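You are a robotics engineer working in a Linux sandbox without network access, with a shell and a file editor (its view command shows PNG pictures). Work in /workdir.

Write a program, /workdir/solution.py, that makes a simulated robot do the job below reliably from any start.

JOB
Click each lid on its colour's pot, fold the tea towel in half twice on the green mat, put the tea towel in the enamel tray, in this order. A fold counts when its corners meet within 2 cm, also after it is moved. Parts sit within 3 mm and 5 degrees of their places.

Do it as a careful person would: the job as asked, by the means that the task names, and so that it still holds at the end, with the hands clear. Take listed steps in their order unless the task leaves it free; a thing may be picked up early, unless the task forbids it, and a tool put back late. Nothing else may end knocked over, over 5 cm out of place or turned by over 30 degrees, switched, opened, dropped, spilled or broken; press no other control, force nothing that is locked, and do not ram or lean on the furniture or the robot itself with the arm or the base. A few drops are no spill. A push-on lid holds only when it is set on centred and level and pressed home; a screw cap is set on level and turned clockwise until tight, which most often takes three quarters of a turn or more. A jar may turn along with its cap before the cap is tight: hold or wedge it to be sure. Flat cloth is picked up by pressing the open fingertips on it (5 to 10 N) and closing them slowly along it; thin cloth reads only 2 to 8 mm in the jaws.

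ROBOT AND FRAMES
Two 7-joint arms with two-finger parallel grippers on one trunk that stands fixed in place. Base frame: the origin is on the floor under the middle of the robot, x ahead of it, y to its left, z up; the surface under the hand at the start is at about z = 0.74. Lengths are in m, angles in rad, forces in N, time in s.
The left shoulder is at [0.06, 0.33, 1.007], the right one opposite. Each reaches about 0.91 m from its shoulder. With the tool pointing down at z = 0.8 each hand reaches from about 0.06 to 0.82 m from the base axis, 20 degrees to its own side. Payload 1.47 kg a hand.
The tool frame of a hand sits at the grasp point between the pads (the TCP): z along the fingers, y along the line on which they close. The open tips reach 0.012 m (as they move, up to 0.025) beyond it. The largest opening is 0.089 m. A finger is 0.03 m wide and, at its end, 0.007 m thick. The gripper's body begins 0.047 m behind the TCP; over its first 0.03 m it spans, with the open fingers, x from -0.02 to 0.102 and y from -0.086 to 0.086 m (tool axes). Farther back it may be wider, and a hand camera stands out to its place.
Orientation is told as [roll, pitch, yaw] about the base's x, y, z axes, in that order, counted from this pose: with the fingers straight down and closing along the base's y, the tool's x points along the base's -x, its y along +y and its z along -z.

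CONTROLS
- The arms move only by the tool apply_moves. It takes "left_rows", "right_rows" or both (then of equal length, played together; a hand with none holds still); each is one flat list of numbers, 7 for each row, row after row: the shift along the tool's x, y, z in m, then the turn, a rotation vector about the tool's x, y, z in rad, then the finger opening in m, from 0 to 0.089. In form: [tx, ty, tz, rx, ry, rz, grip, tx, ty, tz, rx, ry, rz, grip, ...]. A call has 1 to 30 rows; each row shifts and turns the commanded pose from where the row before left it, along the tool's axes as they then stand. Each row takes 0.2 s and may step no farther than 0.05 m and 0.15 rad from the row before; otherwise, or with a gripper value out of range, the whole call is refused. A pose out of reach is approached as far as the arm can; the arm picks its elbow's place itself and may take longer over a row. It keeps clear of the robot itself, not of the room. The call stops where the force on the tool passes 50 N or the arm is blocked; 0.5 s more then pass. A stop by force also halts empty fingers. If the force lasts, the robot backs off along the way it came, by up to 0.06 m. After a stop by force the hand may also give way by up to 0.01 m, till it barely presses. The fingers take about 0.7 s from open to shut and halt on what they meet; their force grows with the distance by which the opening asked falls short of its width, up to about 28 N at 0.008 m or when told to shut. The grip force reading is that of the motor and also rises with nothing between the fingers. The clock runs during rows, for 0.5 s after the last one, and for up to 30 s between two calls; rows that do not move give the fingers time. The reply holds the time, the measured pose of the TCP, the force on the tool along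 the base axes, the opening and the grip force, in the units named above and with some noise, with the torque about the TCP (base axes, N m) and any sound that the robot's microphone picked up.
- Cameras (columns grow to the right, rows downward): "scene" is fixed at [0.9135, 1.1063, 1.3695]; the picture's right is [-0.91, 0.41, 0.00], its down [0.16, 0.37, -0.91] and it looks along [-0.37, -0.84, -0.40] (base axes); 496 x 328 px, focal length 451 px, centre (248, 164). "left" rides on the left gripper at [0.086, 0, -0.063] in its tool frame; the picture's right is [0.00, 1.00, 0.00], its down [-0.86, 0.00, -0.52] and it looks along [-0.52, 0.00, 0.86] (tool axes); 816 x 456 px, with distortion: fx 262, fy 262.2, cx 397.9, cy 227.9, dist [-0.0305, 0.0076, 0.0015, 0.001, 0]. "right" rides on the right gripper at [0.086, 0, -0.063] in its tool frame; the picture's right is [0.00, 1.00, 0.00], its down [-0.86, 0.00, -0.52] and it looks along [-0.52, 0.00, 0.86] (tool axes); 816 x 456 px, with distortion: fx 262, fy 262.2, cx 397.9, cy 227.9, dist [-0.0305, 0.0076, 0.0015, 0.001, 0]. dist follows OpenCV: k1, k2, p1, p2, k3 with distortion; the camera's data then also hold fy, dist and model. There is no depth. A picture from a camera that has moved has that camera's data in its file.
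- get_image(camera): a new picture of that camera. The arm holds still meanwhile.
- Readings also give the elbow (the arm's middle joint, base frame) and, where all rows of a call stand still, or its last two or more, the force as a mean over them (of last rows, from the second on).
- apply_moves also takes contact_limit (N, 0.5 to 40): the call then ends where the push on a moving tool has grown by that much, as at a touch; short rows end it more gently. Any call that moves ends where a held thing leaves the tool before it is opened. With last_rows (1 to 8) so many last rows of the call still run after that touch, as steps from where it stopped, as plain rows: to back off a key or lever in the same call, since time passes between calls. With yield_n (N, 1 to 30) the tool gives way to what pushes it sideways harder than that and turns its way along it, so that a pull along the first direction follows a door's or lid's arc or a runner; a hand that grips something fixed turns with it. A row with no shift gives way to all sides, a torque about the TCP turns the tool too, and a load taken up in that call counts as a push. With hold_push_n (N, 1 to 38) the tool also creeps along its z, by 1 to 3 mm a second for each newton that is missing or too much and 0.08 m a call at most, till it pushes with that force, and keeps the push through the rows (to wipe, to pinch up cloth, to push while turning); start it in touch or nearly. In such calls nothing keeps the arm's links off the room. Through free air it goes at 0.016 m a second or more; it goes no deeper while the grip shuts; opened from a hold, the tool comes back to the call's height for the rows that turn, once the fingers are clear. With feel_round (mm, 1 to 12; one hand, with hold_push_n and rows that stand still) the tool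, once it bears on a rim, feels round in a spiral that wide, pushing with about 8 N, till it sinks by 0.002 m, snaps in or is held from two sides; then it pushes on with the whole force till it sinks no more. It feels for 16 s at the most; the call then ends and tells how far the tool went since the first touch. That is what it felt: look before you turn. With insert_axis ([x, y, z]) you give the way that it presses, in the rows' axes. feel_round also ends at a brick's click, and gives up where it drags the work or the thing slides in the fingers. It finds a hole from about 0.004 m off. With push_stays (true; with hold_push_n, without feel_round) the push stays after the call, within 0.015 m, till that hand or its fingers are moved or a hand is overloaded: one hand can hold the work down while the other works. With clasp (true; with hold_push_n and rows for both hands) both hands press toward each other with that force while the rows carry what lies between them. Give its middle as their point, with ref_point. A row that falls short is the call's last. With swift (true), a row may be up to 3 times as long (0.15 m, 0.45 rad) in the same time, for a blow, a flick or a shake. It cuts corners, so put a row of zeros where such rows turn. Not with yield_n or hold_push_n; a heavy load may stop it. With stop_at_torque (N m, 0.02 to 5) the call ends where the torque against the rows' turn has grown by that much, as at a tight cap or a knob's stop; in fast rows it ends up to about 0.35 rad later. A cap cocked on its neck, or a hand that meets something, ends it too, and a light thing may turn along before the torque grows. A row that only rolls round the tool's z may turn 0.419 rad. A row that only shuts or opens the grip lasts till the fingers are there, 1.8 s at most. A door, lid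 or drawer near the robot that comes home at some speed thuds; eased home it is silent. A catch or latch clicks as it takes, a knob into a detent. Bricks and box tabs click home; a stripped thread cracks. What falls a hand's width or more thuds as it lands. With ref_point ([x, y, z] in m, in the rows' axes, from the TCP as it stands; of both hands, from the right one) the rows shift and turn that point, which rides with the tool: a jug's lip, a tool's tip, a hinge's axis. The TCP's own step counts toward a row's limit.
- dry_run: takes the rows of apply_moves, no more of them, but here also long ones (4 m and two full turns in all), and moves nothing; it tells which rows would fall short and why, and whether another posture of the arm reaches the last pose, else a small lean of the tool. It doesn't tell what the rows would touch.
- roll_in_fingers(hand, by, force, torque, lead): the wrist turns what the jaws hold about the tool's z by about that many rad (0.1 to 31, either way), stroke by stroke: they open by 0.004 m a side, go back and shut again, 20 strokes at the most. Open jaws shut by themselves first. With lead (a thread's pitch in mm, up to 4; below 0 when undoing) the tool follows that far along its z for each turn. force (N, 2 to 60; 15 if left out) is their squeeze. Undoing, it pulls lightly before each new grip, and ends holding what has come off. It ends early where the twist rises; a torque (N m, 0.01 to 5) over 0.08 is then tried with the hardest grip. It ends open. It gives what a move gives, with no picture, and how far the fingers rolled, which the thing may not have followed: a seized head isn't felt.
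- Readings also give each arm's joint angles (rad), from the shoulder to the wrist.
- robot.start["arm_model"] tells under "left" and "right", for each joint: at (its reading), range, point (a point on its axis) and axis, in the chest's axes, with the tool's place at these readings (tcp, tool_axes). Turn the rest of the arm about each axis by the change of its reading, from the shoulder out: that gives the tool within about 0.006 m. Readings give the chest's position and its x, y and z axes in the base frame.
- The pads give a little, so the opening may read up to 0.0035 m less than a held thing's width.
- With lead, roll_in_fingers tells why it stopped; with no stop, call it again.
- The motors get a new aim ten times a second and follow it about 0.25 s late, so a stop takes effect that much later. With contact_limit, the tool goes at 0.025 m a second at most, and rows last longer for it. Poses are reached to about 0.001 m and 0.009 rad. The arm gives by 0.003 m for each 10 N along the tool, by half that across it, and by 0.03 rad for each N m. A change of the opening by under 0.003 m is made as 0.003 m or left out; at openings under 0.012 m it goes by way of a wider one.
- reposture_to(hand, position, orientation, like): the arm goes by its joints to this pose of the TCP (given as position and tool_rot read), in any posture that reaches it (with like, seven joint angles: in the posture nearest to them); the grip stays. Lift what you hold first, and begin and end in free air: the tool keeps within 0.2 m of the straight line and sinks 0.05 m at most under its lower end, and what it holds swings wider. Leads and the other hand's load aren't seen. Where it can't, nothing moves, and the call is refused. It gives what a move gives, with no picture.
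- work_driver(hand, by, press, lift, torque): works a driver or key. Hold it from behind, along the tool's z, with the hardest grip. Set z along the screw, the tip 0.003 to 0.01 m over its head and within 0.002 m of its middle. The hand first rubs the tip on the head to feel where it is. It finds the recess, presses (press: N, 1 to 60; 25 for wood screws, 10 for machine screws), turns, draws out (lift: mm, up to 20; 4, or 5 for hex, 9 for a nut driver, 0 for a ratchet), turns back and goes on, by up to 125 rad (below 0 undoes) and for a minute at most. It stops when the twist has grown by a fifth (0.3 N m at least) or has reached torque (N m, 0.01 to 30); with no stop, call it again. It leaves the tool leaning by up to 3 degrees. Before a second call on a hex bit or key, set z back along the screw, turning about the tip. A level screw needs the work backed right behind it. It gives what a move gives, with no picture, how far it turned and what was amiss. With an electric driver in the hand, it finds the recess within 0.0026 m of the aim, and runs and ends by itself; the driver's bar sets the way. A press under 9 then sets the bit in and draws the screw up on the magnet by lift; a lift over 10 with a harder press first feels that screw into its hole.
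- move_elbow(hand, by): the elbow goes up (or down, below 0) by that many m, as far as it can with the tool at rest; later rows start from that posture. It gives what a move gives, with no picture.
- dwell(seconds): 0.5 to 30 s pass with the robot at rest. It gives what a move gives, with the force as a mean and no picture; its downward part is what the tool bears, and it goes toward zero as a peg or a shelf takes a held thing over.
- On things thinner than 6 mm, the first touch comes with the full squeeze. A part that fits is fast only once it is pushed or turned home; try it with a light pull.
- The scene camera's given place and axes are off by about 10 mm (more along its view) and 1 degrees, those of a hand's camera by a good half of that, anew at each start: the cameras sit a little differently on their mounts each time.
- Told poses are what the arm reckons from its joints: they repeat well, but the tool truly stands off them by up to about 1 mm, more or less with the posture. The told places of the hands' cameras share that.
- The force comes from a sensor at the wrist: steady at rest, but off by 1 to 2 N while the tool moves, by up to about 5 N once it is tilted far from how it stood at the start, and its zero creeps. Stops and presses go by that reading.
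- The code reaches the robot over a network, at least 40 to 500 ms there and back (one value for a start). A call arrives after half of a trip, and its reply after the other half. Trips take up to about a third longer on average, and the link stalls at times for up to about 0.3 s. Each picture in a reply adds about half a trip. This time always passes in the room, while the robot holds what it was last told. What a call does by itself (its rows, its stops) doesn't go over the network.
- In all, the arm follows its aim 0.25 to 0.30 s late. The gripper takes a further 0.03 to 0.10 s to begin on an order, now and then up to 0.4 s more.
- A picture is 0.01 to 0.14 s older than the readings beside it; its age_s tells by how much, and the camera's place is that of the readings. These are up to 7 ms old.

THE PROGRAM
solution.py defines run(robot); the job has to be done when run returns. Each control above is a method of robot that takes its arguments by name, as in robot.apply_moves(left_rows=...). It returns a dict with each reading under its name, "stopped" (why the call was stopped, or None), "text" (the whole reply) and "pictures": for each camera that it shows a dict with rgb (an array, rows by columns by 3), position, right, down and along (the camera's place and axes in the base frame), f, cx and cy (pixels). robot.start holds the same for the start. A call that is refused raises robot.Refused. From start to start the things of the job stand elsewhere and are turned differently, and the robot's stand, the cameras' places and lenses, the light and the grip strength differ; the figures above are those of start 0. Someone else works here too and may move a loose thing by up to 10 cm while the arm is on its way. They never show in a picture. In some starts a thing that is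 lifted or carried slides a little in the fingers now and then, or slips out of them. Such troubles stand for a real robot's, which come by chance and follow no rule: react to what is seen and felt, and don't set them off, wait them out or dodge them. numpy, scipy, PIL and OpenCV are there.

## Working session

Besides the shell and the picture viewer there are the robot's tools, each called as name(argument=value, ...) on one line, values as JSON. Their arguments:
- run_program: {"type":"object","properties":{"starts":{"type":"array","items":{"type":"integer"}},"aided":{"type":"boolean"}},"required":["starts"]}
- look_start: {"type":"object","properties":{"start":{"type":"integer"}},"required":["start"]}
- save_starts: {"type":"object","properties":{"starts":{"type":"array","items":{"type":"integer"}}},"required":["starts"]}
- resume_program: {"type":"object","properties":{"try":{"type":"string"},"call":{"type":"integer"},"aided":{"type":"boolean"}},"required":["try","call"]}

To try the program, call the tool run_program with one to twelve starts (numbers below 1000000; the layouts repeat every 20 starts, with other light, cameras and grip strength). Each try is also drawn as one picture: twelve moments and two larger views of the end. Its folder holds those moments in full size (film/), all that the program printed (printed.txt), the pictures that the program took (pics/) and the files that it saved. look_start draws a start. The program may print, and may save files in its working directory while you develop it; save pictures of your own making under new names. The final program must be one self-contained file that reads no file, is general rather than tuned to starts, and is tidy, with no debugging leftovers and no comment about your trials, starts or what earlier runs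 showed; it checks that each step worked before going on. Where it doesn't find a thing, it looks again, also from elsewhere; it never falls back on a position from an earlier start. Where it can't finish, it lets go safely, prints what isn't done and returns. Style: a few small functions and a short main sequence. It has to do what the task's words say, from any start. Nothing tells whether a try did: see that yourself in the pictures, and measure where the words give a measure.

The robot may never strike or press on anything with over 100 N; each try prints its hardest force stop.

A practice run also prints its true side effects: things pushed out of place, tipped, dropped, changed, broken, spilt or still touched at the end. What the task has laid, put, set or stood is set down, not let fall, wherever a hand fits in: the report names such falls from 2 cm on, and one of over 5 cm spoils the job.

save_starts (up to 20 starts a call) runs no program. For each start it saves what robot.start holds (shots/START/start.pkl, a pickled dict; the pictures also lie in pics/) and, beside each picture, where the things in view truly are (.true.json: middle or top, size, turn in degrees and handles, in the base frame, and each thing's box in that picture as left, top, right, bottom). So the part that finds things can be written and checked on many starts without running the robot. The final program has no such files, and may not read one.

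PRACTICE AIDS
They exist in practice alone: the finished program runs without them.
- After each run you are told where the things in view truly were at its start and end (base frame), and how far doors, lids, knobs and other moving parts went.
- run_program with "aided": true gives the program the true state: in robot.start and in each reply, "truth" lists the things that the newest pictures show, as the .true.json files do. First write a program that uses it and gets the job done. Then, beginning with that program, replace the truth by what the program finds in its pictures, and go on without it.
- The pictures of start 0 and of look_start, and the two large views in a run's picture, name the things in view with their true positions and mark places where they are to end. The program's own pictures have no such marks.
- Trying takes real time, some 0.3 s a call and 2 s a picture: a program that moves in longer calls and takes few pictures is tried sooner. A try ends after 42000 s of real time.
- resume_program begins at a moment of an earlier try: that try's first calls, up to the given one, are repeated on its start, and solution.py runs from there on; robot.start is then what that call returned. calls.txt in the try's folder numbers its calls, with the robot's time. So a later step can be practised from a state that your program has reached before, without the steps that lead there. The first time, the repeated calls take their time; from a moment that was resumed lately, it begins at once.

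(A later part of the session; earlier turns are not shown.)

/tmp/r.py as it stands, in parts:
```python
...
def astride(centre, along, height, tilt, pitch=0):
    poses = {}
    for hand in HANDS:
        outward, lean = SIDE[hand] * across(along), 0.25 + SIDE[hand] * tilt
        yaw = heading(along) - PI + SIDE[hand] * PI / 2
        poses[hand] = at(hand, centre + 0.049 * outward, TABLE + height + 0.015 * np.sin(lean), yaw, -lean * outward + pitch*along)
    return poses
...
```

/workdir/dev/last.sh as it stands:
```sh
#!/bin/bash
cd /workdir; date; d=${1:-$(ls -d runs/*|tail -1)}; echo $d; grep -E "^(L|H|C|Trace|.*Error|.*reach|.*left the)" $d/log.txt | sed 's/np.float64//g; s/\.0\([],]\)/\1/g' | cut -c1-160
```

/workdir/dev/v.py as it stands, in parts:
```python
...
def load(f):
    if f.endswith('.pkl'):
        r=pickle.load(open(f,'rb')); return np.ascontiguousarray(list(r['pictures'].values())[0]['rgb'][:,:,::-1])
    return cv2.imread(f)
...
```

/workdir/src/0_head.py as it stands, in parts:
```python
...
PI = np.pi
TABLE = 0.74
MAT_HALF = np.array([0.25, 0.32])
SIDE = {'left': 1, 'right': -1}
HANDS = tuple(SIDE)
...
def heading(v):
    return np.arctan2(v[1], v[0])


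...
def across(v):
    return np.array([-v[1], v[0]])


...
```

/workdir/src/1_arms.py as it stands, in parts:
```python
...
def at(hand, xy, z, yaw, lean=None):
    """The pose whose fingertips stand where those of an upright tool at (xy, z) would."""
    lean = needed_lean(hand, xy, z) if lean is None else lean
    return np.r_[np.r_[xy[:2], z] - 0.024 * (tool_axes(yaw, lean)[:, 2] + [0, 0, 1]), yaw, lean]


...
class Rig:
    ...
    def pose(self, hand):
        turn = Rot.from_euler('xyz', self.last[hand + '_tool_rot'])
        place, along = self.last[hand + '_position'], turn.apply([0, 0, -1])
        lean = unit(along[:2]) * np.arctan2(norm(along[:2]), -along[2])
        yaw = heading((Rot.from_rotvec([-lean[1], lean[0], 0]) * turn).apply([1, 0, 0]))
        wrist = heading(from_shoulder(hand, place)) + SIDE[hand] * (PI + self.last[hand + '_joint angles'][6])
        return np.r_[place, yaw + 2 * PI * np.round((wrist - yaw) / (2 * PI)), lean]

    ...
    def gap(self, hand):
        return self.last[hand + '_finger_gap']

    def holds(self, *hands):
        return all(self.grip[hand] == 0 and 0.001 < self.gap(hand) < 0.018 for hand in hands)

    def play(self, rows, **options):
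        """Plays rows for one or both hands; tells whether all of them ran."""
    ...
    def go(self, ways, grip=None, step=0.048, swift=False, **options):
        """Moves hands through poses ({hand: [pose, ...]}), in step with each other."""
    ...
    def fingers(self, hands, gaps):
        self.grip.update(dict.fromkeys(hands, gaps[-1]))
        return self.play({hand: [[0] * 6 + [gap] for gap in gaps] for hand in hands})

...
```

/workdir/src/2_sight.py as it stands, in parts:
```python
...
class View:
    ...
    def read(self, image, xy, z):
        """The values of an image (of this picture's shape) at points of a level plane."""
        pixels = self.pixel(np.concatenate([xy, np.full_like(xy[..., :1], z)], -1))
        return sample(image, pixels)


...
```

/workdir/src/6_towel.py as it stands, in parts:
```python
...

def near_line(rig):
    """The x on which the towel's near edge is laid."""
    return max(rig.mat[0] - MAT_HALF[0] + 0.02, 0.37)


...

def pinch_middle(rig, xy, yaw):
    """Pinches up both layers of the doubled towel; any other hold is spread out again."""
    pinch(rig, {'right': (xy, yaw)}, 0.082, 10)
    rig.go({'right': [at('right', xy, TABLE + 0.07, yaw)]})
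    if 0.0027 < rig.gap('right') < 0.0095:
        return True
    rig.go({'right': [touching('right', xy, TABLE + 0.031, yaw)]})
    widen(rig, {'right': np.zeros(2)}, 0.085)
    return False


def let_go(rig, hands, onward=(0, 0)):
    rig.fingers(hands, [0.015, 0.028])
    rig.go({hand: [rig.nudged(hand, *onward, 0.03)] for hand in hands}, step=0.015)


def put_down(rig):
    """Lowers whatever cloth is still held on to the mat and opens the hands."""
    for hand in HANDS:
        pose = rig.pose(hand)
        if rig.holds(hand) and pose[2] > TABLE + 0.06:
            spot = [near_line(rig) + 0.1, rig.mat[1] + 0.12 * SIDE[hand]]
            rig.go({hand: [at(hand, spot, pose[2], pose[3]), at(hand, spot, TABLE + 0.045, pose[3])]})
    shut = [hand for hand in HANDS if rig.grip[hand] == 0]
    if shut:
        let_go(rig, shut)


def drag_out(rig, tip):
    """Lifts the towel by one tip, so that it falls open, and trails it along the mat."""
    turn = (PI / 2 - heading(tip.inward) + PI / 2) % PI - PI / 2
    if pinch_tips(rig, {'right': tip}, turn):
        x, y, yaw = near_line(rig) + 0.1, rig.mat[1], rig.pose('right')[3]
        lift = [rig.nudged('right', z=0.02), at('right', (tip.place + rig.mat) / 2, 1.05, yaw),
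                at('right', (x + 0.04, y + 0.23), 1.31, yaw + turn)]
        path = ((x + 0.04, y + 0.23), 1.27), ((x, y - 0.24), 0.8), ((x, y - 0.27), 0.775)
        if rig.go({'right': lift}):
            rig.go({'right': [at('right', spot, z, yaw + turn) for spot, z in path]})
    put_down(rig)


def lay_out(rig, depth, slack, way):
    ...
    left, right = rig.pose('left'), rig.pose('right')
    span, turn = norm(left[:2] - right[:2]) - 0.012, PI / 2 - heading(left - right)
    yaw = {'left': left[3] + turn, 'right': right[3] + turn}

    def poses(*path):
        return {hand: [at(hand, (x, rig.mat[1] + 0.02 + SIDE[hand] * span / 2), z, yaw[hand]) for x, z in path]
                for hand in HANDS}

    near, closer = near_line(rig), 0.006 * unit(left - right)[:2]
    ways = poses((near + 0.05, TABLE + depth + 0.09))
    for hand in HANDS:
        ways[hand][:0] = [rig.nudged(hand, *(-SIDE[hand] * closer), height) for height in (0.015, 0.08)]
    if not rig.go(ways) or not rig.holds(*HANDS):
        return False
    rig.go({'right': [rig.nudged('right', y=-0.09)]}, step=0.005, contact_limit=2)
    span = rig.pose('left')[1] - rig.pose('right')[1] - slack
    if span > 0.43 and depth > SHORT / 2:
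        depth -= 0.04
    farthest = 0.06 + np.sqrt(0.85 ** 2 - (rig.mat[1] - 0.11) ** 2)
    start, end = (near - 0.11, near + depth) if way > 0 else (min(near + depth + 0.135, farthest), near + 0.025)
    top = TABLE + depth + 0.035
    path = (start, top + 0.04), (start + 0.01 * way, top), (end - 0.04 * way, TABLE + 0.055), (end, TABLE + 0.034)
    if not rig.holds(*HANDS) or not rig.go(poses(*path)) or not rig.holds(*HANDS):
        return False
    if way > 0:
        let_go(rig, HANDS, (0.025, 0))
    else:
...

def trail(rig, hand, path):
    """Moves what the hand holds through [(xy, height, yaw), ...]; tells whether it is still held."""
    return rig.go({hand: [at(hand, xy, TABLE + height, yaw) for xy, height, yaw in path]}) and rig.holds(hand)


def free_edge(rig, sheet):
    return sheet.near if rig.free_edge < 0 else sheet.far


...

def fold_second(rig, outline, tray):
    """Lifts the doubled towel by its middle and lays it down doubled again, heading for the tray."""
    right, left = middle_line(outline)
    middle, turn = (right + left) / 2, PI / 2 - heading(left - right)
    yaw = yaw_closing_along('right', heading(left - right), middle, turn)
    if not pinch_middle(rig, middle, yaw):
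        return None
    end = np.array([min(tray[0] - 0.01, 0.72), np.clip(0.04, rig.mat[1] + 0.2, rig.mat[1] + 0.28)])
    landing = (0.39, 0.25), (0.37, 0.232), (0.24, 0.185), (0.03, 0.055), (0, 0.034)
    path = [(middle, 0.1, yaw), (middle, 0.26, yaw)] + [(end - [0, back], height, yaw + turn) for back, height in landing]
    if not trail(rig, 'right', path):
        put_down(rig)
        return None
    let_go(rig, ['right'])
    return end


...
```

```bash
cd /workdir; for r in 044 062 064 066; do dev/last.sh runs/${r}_start17; done; cat runs/044_start17/solution.py | sed -n '/^def run/,/^# ======== dev/p' | head -40
```

```text
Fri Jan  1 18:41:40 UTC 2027
runs/044_start17
C pinched [[-136, 199, 3], [-127, -177, 1], [-121, -183, 1], [-131, 197, 1]] max 382
C shut [[-138, 194, 2], [-123, -168, 2], [-115, -180, 1], [-129, 196, 2]] max 376
C lifted [[-137, 175, 2], [-123, -145, 2], [-114, -157, 1], [-128, 177, 2]] max 334
L hang along [0, 17, 22, 25] side [0, 2, -1, 5] z [36, 41, 56, 71] max 43 top 1.008 c0 [ 0.34  -0.211]
L touch along [0, 2, 3, -1] side [0, 1, -0, 4] z [1, 3, 2, 7] max 8 top 0.944 c0 [ 0.353 -0.185]
L land along [0, 4, 1, -9] side [0, 1, -4, -2] z [1, 3, 4, 5] max 12 top 0.785 c0 [ 0.352 -0.184]
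L land2 along [0, 3, -4, -13] side [0, -1, -8, -7] z [1, 2, 4, 5] max 17 top 0.783 c0 [ 0.352 -0.181]
L opened along [0, 3, -3, -13] side [0, -1, -9, -7] z [1, 2, 4, 5] max 17 top 0.779 c0 [ 0.352 -0.181]
L released along [0, 3, -4, -13] side [0, -1, -8, -7] z [1, 2, 4, 5] max 17 top 0.77 c0 [ 0.352 -0.181]
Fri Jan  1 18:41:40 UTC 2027
runs/062_start17
C pinched [[-136, 199, 3], [-123, -177, 2], [-117, -186, 1], [-132, 196, 1]] max 385
C ridge [[-128, 208, 3], [-123, -174, 2], [-115, -184, 1], [-124, 204, 1]] max 392
C shut [[-70, 202, 3], [-65, -163, 2], [-57, -175, 1], [-64, 202, 1]] max 377
H mat hang below [229, 238, 207, 195] ahead [16, 3, -8, -12] side [63, 51, 60, 49] max 46
L mat hang along [0, 13, 24, 28] side [0, -12, -3, -14] z [25, 16, 47, 59] max 46 top 1.0 c0 [ 0.4   -0.175]
L mat flat along [0, 16, -12, -21] side [0, -20, -12, -15] z [1, 1, 4, 6] max 37 top 0.866 c0 [ 0.39  -0.098]
H mat flat below [119, 119, 116, 114] ahead [-139, -155, -127, -118] side [73, 53, 61, 58] max 37
L mat up along [0, 20, 6, 11] side [0, -19, -12, -22] z [1, 1, 8, 20] max 31 top 0.96 c0 [ 0.39  -0.098]
L mat back along [0, 22, 26, 30] side [0, -18, -12, -24] z [1, 1, 10, 22] max 43 top 0.963 c0 [ 0.39  -0.098]
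H mat back below [216, 216, 207, 195] ahead [26, 4, 0, -4] side [73, 55, 61, 49] max 43
L mat mid along [0, 21, 6, 0] side [0, -18, -9, -8] z [1, 1, 1, 4] max 27 top 0.866 c0 [ 0.389 -0.097]
H mat mid below [119, 119, 119, 116] ahead [-122, -143, -128, -122] side [74, 56, 65, 66] max 27
L mat down along [0, 21, 6, 0] side [0, -18, -9, -8] z [1, 1, 1, 4] max 27 top 0.791 c0 [ 0.389 -0.097]
H mat down below [43, 43, 43, 40] ahead [-148, -169, -154, -148] side [75, 57, 66, 67] max 27
L opened along [0, 21, 6, 0] side [0, -18, -9, -8] z [1, 1, 1, 4] max 27 top 0.787 c0 [ 0.389 -0.097]
L narrow along [0, 21, 6, 0] side [0, -19, -9, -8] z [1, 1, 1, 4] max 28 top 0.79 c0 [ 0.389 -0.099]
L shut along [0, 21, 6, 0] side [0, -19, -9, -8] z [1, 1, 1, 4] max 28 top 0.79 c0 [ 0.39  -0.103]
H tray hang below [232, 239, 210, 201] ahead [20, 12, 3, -0] side [57, 46, 44, 42] max 40
L tray hang along [0, 8, 17, 20] side [0, -11, -13, -15] z [35, 28, 57, 66] max 40 top 1.014 c0 [0.436 0.11 ]
L tray flat along [0, 9, -18, -23] side [0, -9, -14, -12] z [14, 14, 17, 18] max 32 top 0.884 c0 [0.422 0.183]
H tray flat below [123, 123, 120, 119] ahead [-138, -147, -120, -115] side [71, 62, 57, 59] max 32
L tray up along [0, 11, 10, 11] side [0, -8, -16, -17] z [14, 14, 23, 32] max 27 top 0.978 c0 [0.427 0.186]
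L tray back along [0, 15, 31, 33] side [0, -9, -19, -22] z [14, 14, 24, 33] max 43 top 0.981 c0 [0.427 0.186]
H tray back below [220, 220, 210, 201] ahead [28, 13, -3, -5] side [66, 57, 47, 44] max 43
L tray mid along [0, 21, 17, 14] side [0, -10, -17, -18] z [14, 14, 16, 18] max 24 top 0.882 c0 [0.427 0.185]
H tray mid below [121, 121, 119, 117] ahead [-117, -138, -134, -131] side [66, 56, 49, 48] max 24
L tray down along [0, 22, 18, 14] side [0, -9, -16, -17] z [14, 14, 16, 18] max 24 top 0.807 c0 [0.428 0.185]
H tray down below [41, 41, 39, 37] ahead [-146, -168, -164, -160] side [66, 57, 50, 49] max 24
L released along [0, 22, 17, 13] side [0, -9, -16, -17] z [14, 14, 16, 18] max 23 top 0.78 c0 [0.428 0.185]
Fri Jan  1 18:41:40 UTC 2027
runs/064_start17
L strip back [-236, -232, 206, 200] side [16, 12, 24, 29] below [81, 83, 83, 83] max 442 gap 0.076 0.0
L pinched back [-208, -205, 176, 169] side [25, 21, 24, 30] below [26, 28, 28, 28] max 383 gap 0.0187 1.1
L shut back [-203, -200, 172, 165] side [10, 6, 26, 31] below [27, 29, 29, 29] max 376 gap 0.0127 20.9
L 0 direct hang back [-24, -14, 15, 20] side [18, 12, 9, 22] below [229, 232, 208, 194] max 56 gap 0.012 18.5
L 0 direct trail back [27, 34, 48, 38] side [29, 19, 13, 26] below [206, 206, 198, 189] max 27 gap 0.012 18.7
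L 0 direct touch back [19, 25, 44, 55] side [30, 16, 10, 18] below [189, 189, 189, 187] max 37 gap 0.012 18.3
L 0 direct MID back [127, 127, 145, 139] side [30, 14, 13, 21] below [118, 118, 118, 118] max 24 gap 0.012 18.3
L 1 flat hang back [44, 44, 45, 43] side [26, 20, 12, 23] below [224, 226, 203, 191] max 35 gap 0.012 18.1
L 1 flat flat back [137, 152, 140, 131] side [29, 21, 12, 23] below [113, 113, 110, 111] max 21 gap 0.012 18.7
L 1 flat up back [-1, 17, 6, 13] side [27, 21, 11, 22] below [210, 210, 207, 194] max 21 gap 0.012 18.6
L 1 flat MID back [128, 145, 132, 140] side [28, 22, 11, 13] below [112, 113, 110, 111] max 19 gap 0.012 17.9
L down back [156, 173, 161, 167] side [28, 22, 11, 13] below [42, 43, 40, 41] max 18 gap 0.012 18.5
L released back [155, 172, 160, 166] side [29, 23, 12, 14] below [85, 86, 83, 83] max 18 gap 0.0281 0.0
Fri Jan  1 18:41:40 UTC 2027
runs/066_start17
L start along [-8, 9, -3, 3] side [9, 3, -8, -6] z [2, 1, 4, 4] max 18 at [386, -165] gap 0.064 0.1
L pinched along [-8, 10, -3, 1] side [10, 5, -8, -7] z [2, 1, 4, 5] max 19 at [386, -148] gap 0.0211 4.4
L shut along [-8, 9, -2, -1] side [10, 6, -8, -8] z [1, 1, 4, 5] max 19 at [378, -134] gap 0.0076 25.3
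L lift along [-10, 8, -1, 2] side [10, 7, -8, -9] z [1, 1, 4, 5] max 22 at [382, -34] gap 0.006 21.2
L lift back [63, 81, 72, 74] side [99, 96, 81, 80] below [93, 93, 90, 89] max 22 gap 0.006 21.2
L in along [-9, 8, -1, 3] side [11, 10, -8, -11] z [14, 14, 17, 18] max 25 at [408, 219] gap 0.006 21.1
L in back [77, 94, 85, 89] side [104, 103, 85, 82] below [70, 70, 67, 66] max 25 gap 0.006 21.1
L down along [-8, 8, -1, 2] side [11, 9, -9, -12] z [14, 14, 17, 18] max 25 at [410, 193] gap 0.006 21.0
L down back [97, 113, 104, 107] side [102, 100, 82, 79] below [36, 36, 33, 32] max 25 gap 0.006 21.0
L widened 0.030 along [-9, 8, -1, 2] side [10, 9, -9, -12] z [14, 14, 17, 17] max 24 at [408, 189] gap 0.03 0.5
L widened 0.040 along [-9, 8, -1, 2] side [11, 9, -8, -12] z [14, 14, 17, 17] max 25 at [408, 189] gap 0.04 0.3
L widened 0.048 along [-10, 8, -1, 2] side [11, 10, -8, -11] z [14, 14, 17, 17] max 25 at [408, 188] gap 0.0484 0.6
L widened 0.056 along [-9, 8, -1, 2] side [11, 10, -8, -11] z [14, 14, 17, 17] max 24 at [408, 181] gap 0.0564 0.5
L widened 0.064 along [-10, 7, -1, 2] side [11, 9, -9, -12] z [14, 14, 17, 17] max 26 at [408, 174] gap 0.064 0.8
L OFF along [-9, 8, -1, 2] side [11, 9, -9, -12] z [14, 14, 17, 17] max 25 at [408, 173] gap 0.0636 0.1
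def run(robot):
    rig = boot(robot, '017_start17')
    W, way = np.array([0.4508, -0.2125]), 1.5747
    L, S, O = (0.25, 0.25), 0.128, 0.076
    both(rig, pair(W, way - 0.4, 0.3, 0.92, L), pair(W, way, S, 0.82, L), swift=True, grip=O)
    both(rig, pair(W, way, S, 0.767, L), step=0.03)
    close_pressed(rig, HANDS, O, 0.02, 8); corners(rig, 'pinched')
    rig.go({h: [rig.pose(h) + [0, 0, 0.004, 0, 0, 0]] for h in HANDS})
    rig.fingers(HANDS, [0.014, 0.006]); corners(rig, 'shut'); rig.view('left')
    both(rig, pair(W, way, S, 0.83, L)); corners(rig, 'lifted'); rig.view('left')
    lay = way - 0.45; d = towards(lay); E = np.array([0.5, rig.mat[1] + 0.17]); M = (0.35, 0.35)
    both(rig, pair(W, way - 0.15, S, 0.9, M), pair(W, lay, S, 1.0, M), pair(E - 0.23 * d, lay, S, 1.0, M)); wait(rig, 'left', 3); lengths(rig, 'hang', d); rig.view('left')
    L = (0.25, 0.25)
    both(rig, *[pair(E - b * d, lay, S, TABLE + h, l) for b, h, l in ((0.22, 0.232, M), (0.19, 0.222, M), (0.172, 0.195, M))], step=0.012); lengths(rig, 'touch', d); rig.view('left')
    both(rig, *[pair(E - b * d, lay, S, TABLE + h, l) for b, h, l in ((0.035, 0.06, L), (0.01, 0.04, L))], step=0.025); lengths(rig, 'land', d); rig.view('left')
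    both(rig, pair(E, lay, S, TABLE + 0.037, L), step=0.01); lengths(rig, 'land2', d)
    rig.fingers(HANDS, [0.028]); lengths(rig, 'opened', d)
    both(rig, pair(E + 0.01 * d, lay, S, 0.8, L), step=0.015); lengths(rig, 'released', d); rig.view('left')
    both(rig, pair(E, lay, 0.35, 0.92, L), swift=True)
    rig.go({'left': [at('left', (0.35, 0.3), 1.0, PI / 2)], 'right': [camera_over(E - 0.1 * d, 0.3, -PI)]}, swift=True, grip=OPEN); rig.view('right')
TRACE = ''.split()


# ======== development wrapper
def run(robot):
    try: _run(_Proxy(robot))
    except Unfinished as e: log('UNFINISHED', e)
    except Exception:
        import traceback; log(traceback.format_exc()); raise
```

```bash
cd /workdir; grep -l -E "^(C|L) .*slid" runs/*/log.txt; for f in $(grep -l -E "^(C|L) .*slid" runs/*/log.txt); do echo $f; grep -B6 -A3 -E "^(C|L) .*slid" $f | cut -c1-220 | head -60; done; cat dev/kin.py | head -80
```

```text
runs/029_start17/log.txt
runs/029_start17/log.txt
  #11 t=203.4 real 11 l [0.3488, 0.2828, 1.0197] [0.0, -0.01, -3.14] F[0.3, -0.1, 0.0] gap 0.0888 0.1 r [0.403, -0.2177, 1.1499] [-0.0, 0.35, -3.14] F[-0.2, -0.3, -0.7] gap 0.0888 0.0   D[3, 36, 27, 8, 12, 29] Z[1, 5, 3,
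  #12 shot002_right [[0.373, -0.211, 0.741], [0.373, -0.184, 0.745], [0.382, -0.219, 0.743], [0.376, -0.213, 0.742]] open 0.27 d [3, 36, 27, 8, 12, 29]
shift [-0.003  -0.0105]
  #13 t=207.0 real 10 r [0.4464, -0.1515, 0.8301] [0.0, -0.0, 1.57] F[0.2, -0.2, -0.2] gap 0.0600 0.1   D[3, 36, 27, 8, 12, 29] Z[1, 5, 3, 2]
  #14 t=208.6 real 11 r [0.4469, -0.1517, 0.7704] [0.0, 0.0, 1.57] F[-0.1, -0.3, 0.3] gap 0.0600 0.1   D[3, 36, 27, 9, 12, 28] Z[1, 5, 3, 2]
  #15 t=211.1 real 35 r [0.4447, -0.162, 0.7664] [-0.0, 0.0, 1.57] F[0.4, 1.5, 4.1] gap 0.0604 0.3 {'hold_push_n': 4}  D[3, 36, 27, 8, 12, 29] Z[1, 5, 2, 2]
C slid [[-75, -57, 1], [-75, -30, 5], [-66, -65, 2], [-72, -59, 2]] max 36
  #16 t=212.5 real 17 r [0.4432, -0.1629, 0.8147] [-0.0, 0.0, 1.57] F[0.3, 0.1, 0.1] gap 0.0600 0.1   D[3, 36, 27, 8, 12, 29] Z[1, 5, 3, 2]
C lifted [[-73, -56, 1], [-73, -29, 5], [-64, -64, 3], [-70, -58, 2]] max 36
shift [-0.003  -0.0105]
  #17 t=213.7 real 4 r [0.445, -0.1592, 0.83] [0.0, 0.0, 1.57] F[0.5, -0.1, -0.1] gap 0.0600 0.1   D[3, 36, 27, 8, 12, 29] Z[1, 5, 3, 2]
  #18 t=215.4 real 15 r [0.4439, -0.1598, 0.7698] [0.0, 0.0, 1.57] F[0.1, -0.2, 0.3] gap 0.0600 0.1   D[3, 36, 27, 8, 12, 29] Z[1, 5, 3, 2]
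  #19 t=218.0 real 46 r [0.4429, -0.1687, 0.7663] [-0.01, 0.0, 1.57] F[0.5, 0.8, 4.3] gap 0.0600 0.6 {'hold_push_n': 4}  D[4, 36, 27, 8, 12, 29] Z[1, 5, 3, 2]
C slid [[-75, -59, 1], [-74, -32, 5], [-65, -67, 3], [-71, -61, 2]] max 36
  #20 t=219.3 real 21 r [0.4416, -0.1704, 0.8151] [-0.0, 0.0, 1.57] F[0.0, -0.2, -0.1] gap 0.0600 0.1   D[3, 36, 27, 9, 12, 28] Z[1, 5, 3, 2]
C lifted [[-73, -58, 1], [-73, -31, 5], [-64, -66, 3], [-70, -59, 2]] max 36
  #21 t=221.5 real 7 l [0.3479, 0.2836, 1.02] [0.0, 0.0, -3.14] F[0.1, -0.2, 0.2] gap 0.0888 0.0 r [0.4022, -0.2174, 1.1506] [0.0, 0.35, -3.13] F[-0.5, -0.3, -0.9] gap 0.0888 0.1   D[3, 36, 27, 9, 12, 28] Z[1, 5, 3, 2]
import numpy as np, pickle
from scipy.spatial.transform import Rotation as Rot
DOWN = np.diag([-1.0, 1.0, -1.0])
M = pickle.load(open('/workdir/shots/0/start.pkl','rb'))['arm_model']
CH = np.array([0,0,1.007])
def rod(a,t):
    K=np.array([[0,-a[2],a[1]],[a[2],0,-a[0]],[-a[1],a[0],0]])
    return np.eye(3)+np.sin(t)*K+(1-np.cos(t))*K@K
def fk(h,q):
    m=M[h]; R=np.eye(3); t=np.zeros(3); P=[];A=[]
    for p,a,q0,qi in zip(m['point'],m['axis'],m['at'],q):
        p=np.array(p);a=np.array(a)/np.linalg.norm(a)
        P.append(R@p+t+CH);A.append(R@a)
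        r=rod(a,qi-q0); t=t+R@(p-r@p); R=R@r
    return R@np.array(m['tcp'])+t+CH, R@np.array(m['tool_axes']).T, np.array(P), np.array(A)
def ik(h,p,R,q=None,it=150):
    m=M[h]; lo,hi=np.array(m['range']).T
    s=1 if h=='right' else -1
    if q is None:
        az=np.arctan2(p[1]+0.33*s,p[0]-0.06)
        q=np.array([s*az,0.3,0,1.6,0,1.3,0.])
    q=np.array(q,float)
    for i in range(it):
        t,T,P,A=fk(h,q)
        e=np.r_[p-t,0.3*Rot.from_matrix(R@T.T).as_rotvec()]
        J=np.vstack([np.cross(A,t-P).T,0.3*A.T])
        Ji=J.T@np.linalg.inv(J@J.T+1e-4*np.eye(6))
        dq=Ji@e
        if i<it-20:
            n=np.zeros(7); n[2]=-0.1*q[2]; dq+=(np.eye(7)-Ji@J)@n
        dq*=min(1,0.3/np.abs(dq).max())
        q=np.clip(q+dq,lo,hi)
    return q,np.linalg.norm(e)
def rot(yaw=0,pitch=0,roll=0):
    return Rot.from_euler('xyz',[roll,pitch,yaw]).as_matrix()@DOWN
if __name__=='__main__':
    np.set_printoptions(precision=3,suppress=True)
    for h in ('left','right'):
        t,T,P,A=fk(h,np.zeros(7)); print(h,t,T,P,A,sep='\n')
    for r in (0.2,0.25,0.3,0.5,0.65,0.7,0.72,0.75,0.78,0.8,0.85):
      for tilt in (0,0.2,0.4,0.6):
        q,e=ik('right',np.array([0.06+r,-0.33,0.76]),rot(np.pi,tilt))
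        print(r,tilt,q,round(e,4))
```

```bash
cd /workdir; python3 - <<'E'
import json,glob
f=sorted(glob.glob('shots/17/pics/*scene*.true.json'))[0]
for t in json.load(open(f)) if isinstance(json.load(open(f)),list) else json.load(open(f))['things']:
    print({k:v for k,v in t.items() if k not in('box',)})
E
```

```text
{'name': 'pot lid', 'centre': [0.257, 0.208, 0.757], 'size': [0.042, 0.042, 0.016], 'yaw': -90.0, 'tilt': 0, 'foot_top_z': [0.749, 0.765]}
{'name': 'pot lid', 'centre': [0.261, 0.44, 0.754], 'size': [0.042, 0.042, 0.016], 'yaw': -105.0, 'tilt': 19, 'foot_top_z': [0.738, 0.77]}
{'name': 'pot lid', 'centre': [0.247, 0.117, 0.757], 'size': [0.042, 0.042, 0.016], 'yaw': 129.0, 'tilt': 0, 'foot_top_z': [0.749, 0.765]}
{'name': 'pot lid', 'centre': [0.257, 0.27, 0.757], 'size': [0.042, 0.042, 0.016], 'yaw': -90.0, 'tilt': 0, 'foot_top_z': [0.749, 0.765]}
{'name': 'pot lid', 'centre': [0.257, 0.332, 0.757], 'size': [0.042, 0.042, 0.016], 'yaw': -90.0, 'tilt': 0, 'foot_top_z': [0.749, 0.765]}
{'name': 'tea towel', 'centre': [0.331, -0.399, 0.759], 'corners': [[0.214, -0.442, 0.751], [0.437, -0.495, 0.753], [0.415, -0.341, 0.741], [0.202, -0.319, 0.741]], 'top_z': 0.804, 'own_corners': [[0.323, -0.362, 0.741], [0.451, -0.472, 0.743], [0.372, -0.424, 0.793], [0.21, -0.346, 0.741]], 'lies_open': 0.25}
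{'name': 'green mat', 'top': [0.45, -0.22, 0.74], 'size': [0.64, 0.5], 'yaw': 90.0}
{'name': 'enamel tray', 'top': [0.5, 0.27, 0.753], 'size': [0.29, 0.224], 'yaw': -90.0}
{'name': 'drying rack', 'centre': [0.53, 0.615, 0.754], 'size': [0.3, 0.14, 0.028], 'yaw': -90.0, 'tilt': 0, 'foot_top_z': [0.74, 0.768]}
{'name': 'enamel tray', 'centre': [0.5, 0.27, 0.761], 'size': [0.3, 0.235, 0.025], 'yaw': -90.0, 'tilt': 0, 'foot_top_z': [0.749, 0.774]}
```

```bash
cd /workdir; cp -r src dev/src_066; python3 - <<'E'
import re
p='src/6_towel.py'; s=open(p).read()
s=s.replace('''def near_line(rig):
    """The x on which the towel's near edge is laid."""
    return max(rig.mat[0] - MAT_HALF[0] + 0.02, 0.37)
''','''def work_spot(rig):
    """Where the middle of the towel's near edge is laid: on the mat and in reach of both hands."""
    return max(rig.mat[0] - MAT_HALF[0] + 0.02, 0.37), np.clip(-0.2, rig.mat[1] + 0.02, rig.mat[1] + 0.07)
''')
s=s.replace("spot = [near_line(rig) + 0.1, rig.mat[1] + 0.12 * SIDE[hand]]","spot = [work_spot(rig)[0] + 0.1, rig.mat[1] + 0.12 * SIDE[hand]]")
s=s.replace("x, y, yaw = near_line(rig) + 0.1,","x, y, yaw = work_spot(rig)[0] + 0.1,")
s=s.replace("(x, rig.mat[1] + 0.02 + SIDE[hand] * span / 2)","(x, middle + SIDE[hand] * span / 2)")
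s=s.replace("near, closer = near_line(rig), 0.006","(near, middle), closer = work_spot(rig), 0.006")
s=s.replace("(rig.mat[1] - 0.11) ** 2","(middle - 0.13) ** 2")
a=s.index('def pinch_middle'); b=s.index('def let_go'); s=s[:a]+s[b:]
a=s.index('def trail'); b=s.index('def free_edge'); s=s[:a]+s[b:]
a=s.index('def fold_second'); s=s[:a]+'''def astride(centre, along, height, apart=0.049):
    """Poses of both hands on a line across the towel, the left one nearer; they lean to keep apart."""
    tilt, poses = np.clip(1.6 * (centre[0] - 0.5), 0, 0.16), {}
    for hand in HANDS:
        outward, lean = SIDE[hand] * across(along), 0.25 + SIDE[hand] * tilt
        yaw = heading(along) - PI + SIDE[hand] * PI / 2
        poses[hand] = at(hand, centre + apart * outward, TABLE + height + 0.015 * np.sin(lean), yaw, -lean * outward)
    return poses


def go_both(rig, *stops, **options):
    return rig.go({hand: [poses[hand] for poses in stops] for hand in HANDS}, **options)


def gather(rig, hands, opening, grip):
    """Pinches up a ridge of all layers; the fingers ease off the mat before they shut."""
    gaps = np.r_[[opening] * 2, np.linspace(opening, 0.021, 12), 0.021]
    rig.play(dict.fromkeys(hands, [[0.0002 * (-1) ** k, 0, 0, 0, 0, 0, gap] for k, gap in enumerate(gaps)]), hold_push_n=8)
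    rig.go({hand: [rig.pose(hand) + [0, 0, 0.0035, 0, 0, 0]] for hand in hands}, grip=0.021)
    rig.fingers(hands, [0.014, grip])
'''
open(p,'w').write(s)
p='src/1_arms.py'; s=open(p).read()
s=s.replace("self.grip[hand] == 0 and 0.001 < self.gap(hand) < 0.018","self.grip[hand] < 0.01 and 0.001 < self.gap(hand) < 0.018")
open(p,'w').write(s)
E
grep -n "near_line" src/*; grep -n "#" runs/044_start17/log.txt | cut -c1-260 | head -12; grep -n "#" runs/064_start17/log.txt | cut -c1-260 | head -8;  grep -n "#" runs/066_start17/log.txt | cut -c1-200 | head -40
```

```text
1:  #1 t=179.4 real 11 l [0.3949, -0.213, 0.8255] [-0.0, -0.24, 0.0] F[0.3, -0.2, 0.0] gap 0.0760 0.0 r [0.5058, -0.2119, 0.8244] [0.0, -0.25, 3.14] F[0.4, -0.3, 0.0] gap 0.0760 0.0   D[6, 8, 436, 438, 442, 432] Z[3, 1, 1, 1]
2:  #2 t=181.0 real 4 l [0.3958, -0.2133, 0.769] [0.0, -0.25, 0.0] F[0.4, -0.1, 0.2] gap 0.0760 0.0 r [0.5054, -0.2121, 0.7698] [-0.0, -0.25, -3.13] F[0.3, -0.1, 0.1] gap 0.0760 0.1   D[6, 8, 436, 438, 442, 432] Z[3, 1, 1, 1]
3:  #3 t=187.2 real 50 l [0.3983, -0.2151, 0.77] [-0.0, -0.26, 0.01] F[0.1, 0.6, 9.4] gap 0.0184 1.1 r [0.5066, -0.2121, 0.7696] [-0.0, -0.24, -3.14] F[0.4, -0.2, 7.8] gap 0.0187 1.0 {'hold_push_n': 8}  D[5, 8, 376, 380, 382, 374] Z[3, 1, 1, 1]
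5:  #4 t=188.3 real 12 l [0.3981, -0.2142, 0.7702] [0.0, -0.26, 0.0] F[0.5, -0.9, 3.8] gap 0.0180 0.5 r [0.5045, -0.2124, 0.77] [-0.0, -0.24, -3.14] F[0.4, -0.4, 1.1] gap 0.0184 0.0   D[6, 9, 376, 380, 383, 373] Z[3, 1, 1, 1]
6:  #5 t=195.4 real 77 l [0.3978, -0.2136, 0.7698] [0.0, -0.25, 0.0] F[0.4, 0.2, 4.1] gap 0.0053 6.0 r [0.5046, -0.2123, 0.7694] [-0.0, -0.24, -3.14] F[0.0, -0.7, 2.6] gap 0.0053 6.4   D[9, 14, 362, 376, 374, 364] Z[2, 2, 1, 2]
8:  #6 shot001_left [[0.367, -0.018, 0.742], [0.382, -0.38, 0.742], [0.39, -0.392, 0.741], [0.376, -0.016, 0.742]] open 0.43 d [9, 14, 362, 376, 374, 364]
9:  #7 t=198.4 real 26 l [0.3944, -0.2127, 0.8284] [0.0, -0.25, 0.0] F[1.6, 0.0, 0.4] gap 0.0053 5.6 r [0.5055, -0.2119, 0.8321] [0.0, -0.26, -3.14] F[-1.2, 0.0, -0.3] gap 0.0053 6.6   D[9, 15, 320, 334, 332, 322] Z[2, 2, 1, 2]
11:  #8 shot002_left [[0.368, -0.037, 0.742], [0.382, -0.357, 0.742], [0.391, -0.369, 0.741], [0.377, -0.035, 0.742]] open 0.38 d [9, 15, 320, 334, 332, 322]
12:  #9 t=201.5 real 29 l [0.3492, -0.2275, 1.0036] [-0.0, -0.35, -0.45] F[0.9, 0.2, -0.2] gap 0.0053 5.6 r [0.4518, -0.2789, 1.0035] [-0.01, -0.34, 2.7] F[0.0, 0.3, 0.4] gap 0.0053 6.4   D[14, 15, 40, 15, 26, 29] Z[36, 72, 58, 43]
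13:  #10 t=203.0 real 16 l [0.349, -0.2277, 1.0039] [-0.0, -0.35, -0.45] F[0.5, 0.0, -0.3] gap 0.0053 6.4   D[17, 16, 43, 16, 29, 31] Z[36, 71, 56, 41]
15:  #11 shot003_left [[0.346, -0.202, 0.776], [0.326, -0.228, 0.81], [0.337, -0.218, 0.796], [0.338, -0.211, 0.781]] open 0.05 d [13, 20, 47, 16, 27, 35]
16:  #12 t=207.3 real 54 l [0.3745, -0.1775, 0.9389] [-0.0, -0.35, -0.44] F[0.4, -0.2, 0.1] gap 0.0053 5.8 r [0.4774, -0.2283, 0.9393] [0.0, -0.35, 2.7] F[0.0, 0.2, 0.5] gap 0.0053 6.6   D[3, 8, 7, 2, 3, 5] Z[1, 7, 2, 3]
1:  #1 t=179.4 real 3 l [0.3985, -0.2143, 0.824] [0.0, -0.24, 0.03] F[0.1, -0.2, -0.1] gap 0.0760 0.0 r [0.5107, -0.2113, 0.8228] [0.0, -0.25, -3.11] F[0.6, 0.0, 0.1] gap 0.0760 0.0   D[6, 8, 436, 438, 442, 432] Z[3, 1, 1, 1]
3:  #2 t=181.6 real 3 l [0.3995, -0.2156, 0.7699] [0.0, -0.26, 0.04] F[0.2, 0.0, 0.1] gap 0.0760 0.0 r [0.5083, -0.2094, 0.7712] [0.0, -0.25, -3.1] F[0.4, -0.2, 0.0] gap 0.0760 0.1   D[6, 8, 436, 438, 442, 432] Z[3, 1, 1, 1]
4:  #3 t=186.0 real 16 l [0.4027, -0.2177, 0.7693] [-0.01, -0.26, 0.04] F[0.9, 0.2, 9.3] gap 0.0187 1.1 r [0.5085, -0.2087, 0.7695] [0.0, -0.24, -3.1] F[-0.4, 0.5, 8.3] gap 0.0184 1.3 {'hold_push_n': 8}  D[5, 8, 377, 380, 383, 374] Z[3, 1, 1, 1]
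6:  #4 t=187.2 real 6 l [0.3999, -0.2127, 0.7696] [0.0, -0.25, 0.04] F[1.3, -1.0, 4.2] gap 0.0187 0.8 r [0.5087, -0.2116, 0.7701] [-0.0, -0.26, -3.11] F[0.0, 0.1, 2.0] gap 0.0180 0.7   D[6, 8, 372, 376, 379, 369] Z[3, 1, 1, 1]
7:  #5 t=189.4 real 13 l [0.3997, -0.2128, 0.7696] [-0.0, -0.25, 0.03] F[1.3, -0.7, 3.9] gap 0.0127 20.9 r [0.5087, -0.2116, 0.77] [-0.0, -0.26, -3.11] F[0.1, 0.0, 2.0] gap 0.0060 6.7   D[5, 9, 369, 373, 376, 366] Z[3, 1, 1, 1]
9:  #6 t=191.5 real 14 l [0.404, -0.2159, 0.9409] [0.01, -0.25, 0.0] F[1.8, -0.2, 0.0] gap 0.0120 17.8 r [0.5142, -0.214, 0.9431] [0.0, -0.25, -3.14] F[-1.4, 0.2, 0.1] gap 0.0056 5.8   D[5, 14, 67, 72, 76, 64] Z[3, 6, 1, 1]
10:  #7 t=192.8 real 8 l [0.4051, -0.2199, 0.9867] [-0.0, -0.25, -0.0] F[2.3, -0.2, -0.6] gap 0.0120 18.5 r [0.5156, -0.2197, 0.9878] [0.0, -0.25, -3.14] F[-1.7, -0.3, -0.2] gap 0.0056 6.5   D[12, 19, 56, 37, 45, 51] Z[18, 53, 39, 15]
12:  #8 t=194.7 real 11 l [0.4052, -0.1697, 0.9473] [-0.0, -0.25, 0.0] F[0.5, -0.2, 0.1] gap 0.0120 18.7 r [0.5149, -0.1709, 0.9458] [0.0, -0.25, 3.14] F[0.3, 0.1, -0.5] gap 0.0056 5.4   D[12, 18, 20, 17, 27, 18] Z[1, 18, 9, 1]
1:  #1 t=223.1 real 4 r [0.3503, -0.4686, 1.0511] [0.0, -0.0, 3.14] F[0.2, -0.1, -0.2] gap 0.0276 0.0   D[18, 6, 18, 16, 17, 11] Z[2, 4, 4, 1]
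2:  #2 t=225.8 real 3 l [0.4628, -0.0222, 0.8405] [-0.0, -0.0, -3.14] F[-0.3, 0.0, 0.4] gap 0.0640 0.1   D[18, 6, 18, 16, 17, 11] Z[2, 4, 4, 1]
4:  #3 shot001_left [[0.377, -0.157, 0.742], [0.392, -0.168, 0.744], [0.394, -0.162, 0.744], [0.383, -0.174, 0.741]] open 0.26 d [18, 6, 18, 16, 17, 11]
5:  #4 t=228.2 real 5 l [0.4625, -0.0228, 0.7727] [0.0, 0.0, 3.13] F[-0.1, -0.1, 0.4] gap 0.0640 0.1   D[18, 5, 18, 16, 17, 11] Z[2, 4, 4, 1]
6:  #5 t=233.3 real 50 l [0.4645, -0.0236, 0.7685] [0.0, 0.01, 3.14] F[1.0, 0.0, 7.2] gap 0.0211 4.4 {'hold_push_n': 8}  D[17, 3, 19, 17, 18, 15] Z[2, 5, 4, 1]
8:  #6 shot002_left [[0.376, -0.141, 0.742], [0.393, -0.149, 0.745], [0.394, -0.146, 0.744], [0.381, -0.158, 0.741]] open 0.22 d [17, 3, 19, 17, 18, 15]
9:  #7 t=235.3 real 13 l [0.4641, -0.0232, 0.7689] [0.0, 0.01, 3.14] F[1.3, -0.9, 4.5] gap 0.0204 1.0   D[17, 1, 19, 17, 18, 17] Z[1, 5, 4, 1]
10:  #8 t=237.2 real 25 l [0.4631, -0.023, 0.7713] [-0.0, 0.01, 3.14] F[-1.4, 0.3, 8.8] gap 0.0076 25.3   D[17, 1, 19, 18, 19, 17] Z[1, 5, 4, 1]
12:  #9 shot003_left [[0.368, -0.127, 0.741], [0.386, -0.134, 0.745], [0.386, -0.133, 0.744], [0.372, -0.144, 0.741]] open 0.21 d [17, 1, 19, 18, 19, 17]
13:  #10 t=240.0 real 24 l [0.4715, 0.0394, 0.834] [0.0, -0.01, -3.14] F[-0.1, -0.3, -0.3] gap 0.0060 21.2   D[18, 2, 22, 17, 20, 17] Z[1, 5, 4, 1]
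16:  #11 shot004_left [[0.372, -0.024, 0.741], [0.391, -0.035, 0.745], [0.39, -0.033, 0.744], [0.375, -0.042, 0.741]] open 0.15 d [18, 2, 22, 17, 20, 17]
17:  #12 t=243.9 real 33 l [0.5009, 0.3051, 0.8236] [0.0, 0.0, 3.14] F[0.2, -0.4, 0.1] gap 0.0060 21.1   D[17, 5, 25, 20, 20, 21] Z[14, 18, 17, 14]
20:  #13 shot005_left [[0.397, 0.228, 0.754], [0.419, 0.216, 0.758], [0.416, 0.22, 0.757], [0.398, 0.211, 0.754]] open 0.17 d [17, 5, 25, 20, 20, 21]
21:  #14 t=247.1 real 32 l [0.5013, 0.2982, 0.79] [0.0, 0.0, -3.14] F[0.0, -1.6, 5.6] gap 0.0060 21.0   D[16, 4, 25, 20, 21, 22] Z[14, 18, 17, 14]
24:  #15 shot006_left [[0.399, 0.202, 0.754], [0.422, 0.191, 0.758], [0.419, 0.194, 0.757], [0.401, 0.185, 0.754]] open 0.19 d [17, 4, 25, 20, 21, 22]
25:  #16 t=249.8 real 30 l [0.5002, 0.2875, 0.7888] [-0.0, 0.0, -3.14] F[0.0, 0.0, 0.4] gap 0.0300 0.5 {'hold_push_n': 3.5}  D[17, 4, 24, 20, 20, 22] Z[14, 17, 17, 14]
27:  #17 t=251.4 real 14 l [0.5005, 0.2823, 0.7842] [-0.0, 0.0, -3.14] F[0.0, -0.2, 0.6] gap 0.0400 0.3 {'hold_push_n': 3.5}  D[17, 5, 25, 19, 20, 22] Z[14, 17, 17, 14]
29:  #18 t=253.0 real 18 l [0.5006, 0.2779, 0.7803] [-0.0, 0.0, -3.14] F[0.1, 0.3, 2.5] gap 0.0484 0.6 {'hold_push_n': 3.5}  D[18, 4, 25, 20, 21, 22] Z[14, 17, 17, 14]
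31:  #19 t=254.5 real 21 l [0.5005, 0.2742, 0.7786] [-0.01, 0.0, -3.14] F[-0.2, 0.5, 2.6] gap 0.0564 0.5 {'hold_push_n': 3.5}  D[17, 4, 24, 20, 20, 22] Z[14, 17, 17, 14]
33:  #20 t=256.2 real 24 l [0.5013, 0.2708, 0.777] [-0.0, -0.0, -3.14] F[-0.3, 0.6, 3.6] gap 0.0640 0.8 {'hold_push_n': 3.5}  D[17, 4, 26, 19, 22, 21] Z[14, 17, 17, 14]
35:  #21 shot007_left [[0.397, 0.183, 0.754], [0.42, 0.171, 0.757], [0.417, 0.174, 0.757], [0.399, 0.166, 0.754]] open 0.23 d [17, 4, 26, 19, 22, 21]
36:  #22 t=258.1 real 21 l [0.5005, 0.2704, 0.8153] [-0.0, -0.0, -3.14] F[-0.3, 0.0, -0.2] gap 0.0636 0.1   D[17, 4, 25, 20, 21, 22] Z[14, 17, 17, 14]
38:  #23 t=259.7 real 4 l [0.411, 0.2197, 0.9026] [0.0, 0.36, -3.14] F[0.0, -0.3, 0.1] gap 0.0888 0.0   D[17, 4, 25, 20, 21, 22] Z[14, 17, 17, 14]
39:  #24 shot008_left [[0.397, 0.182, 0.754], [0.42, 0.171, 0.757], [0.417, 0.174, 0.757], [0.399, 0.165, 0.754]] open 0.24 d [17, 4, 25, 20, 21, 22]
```

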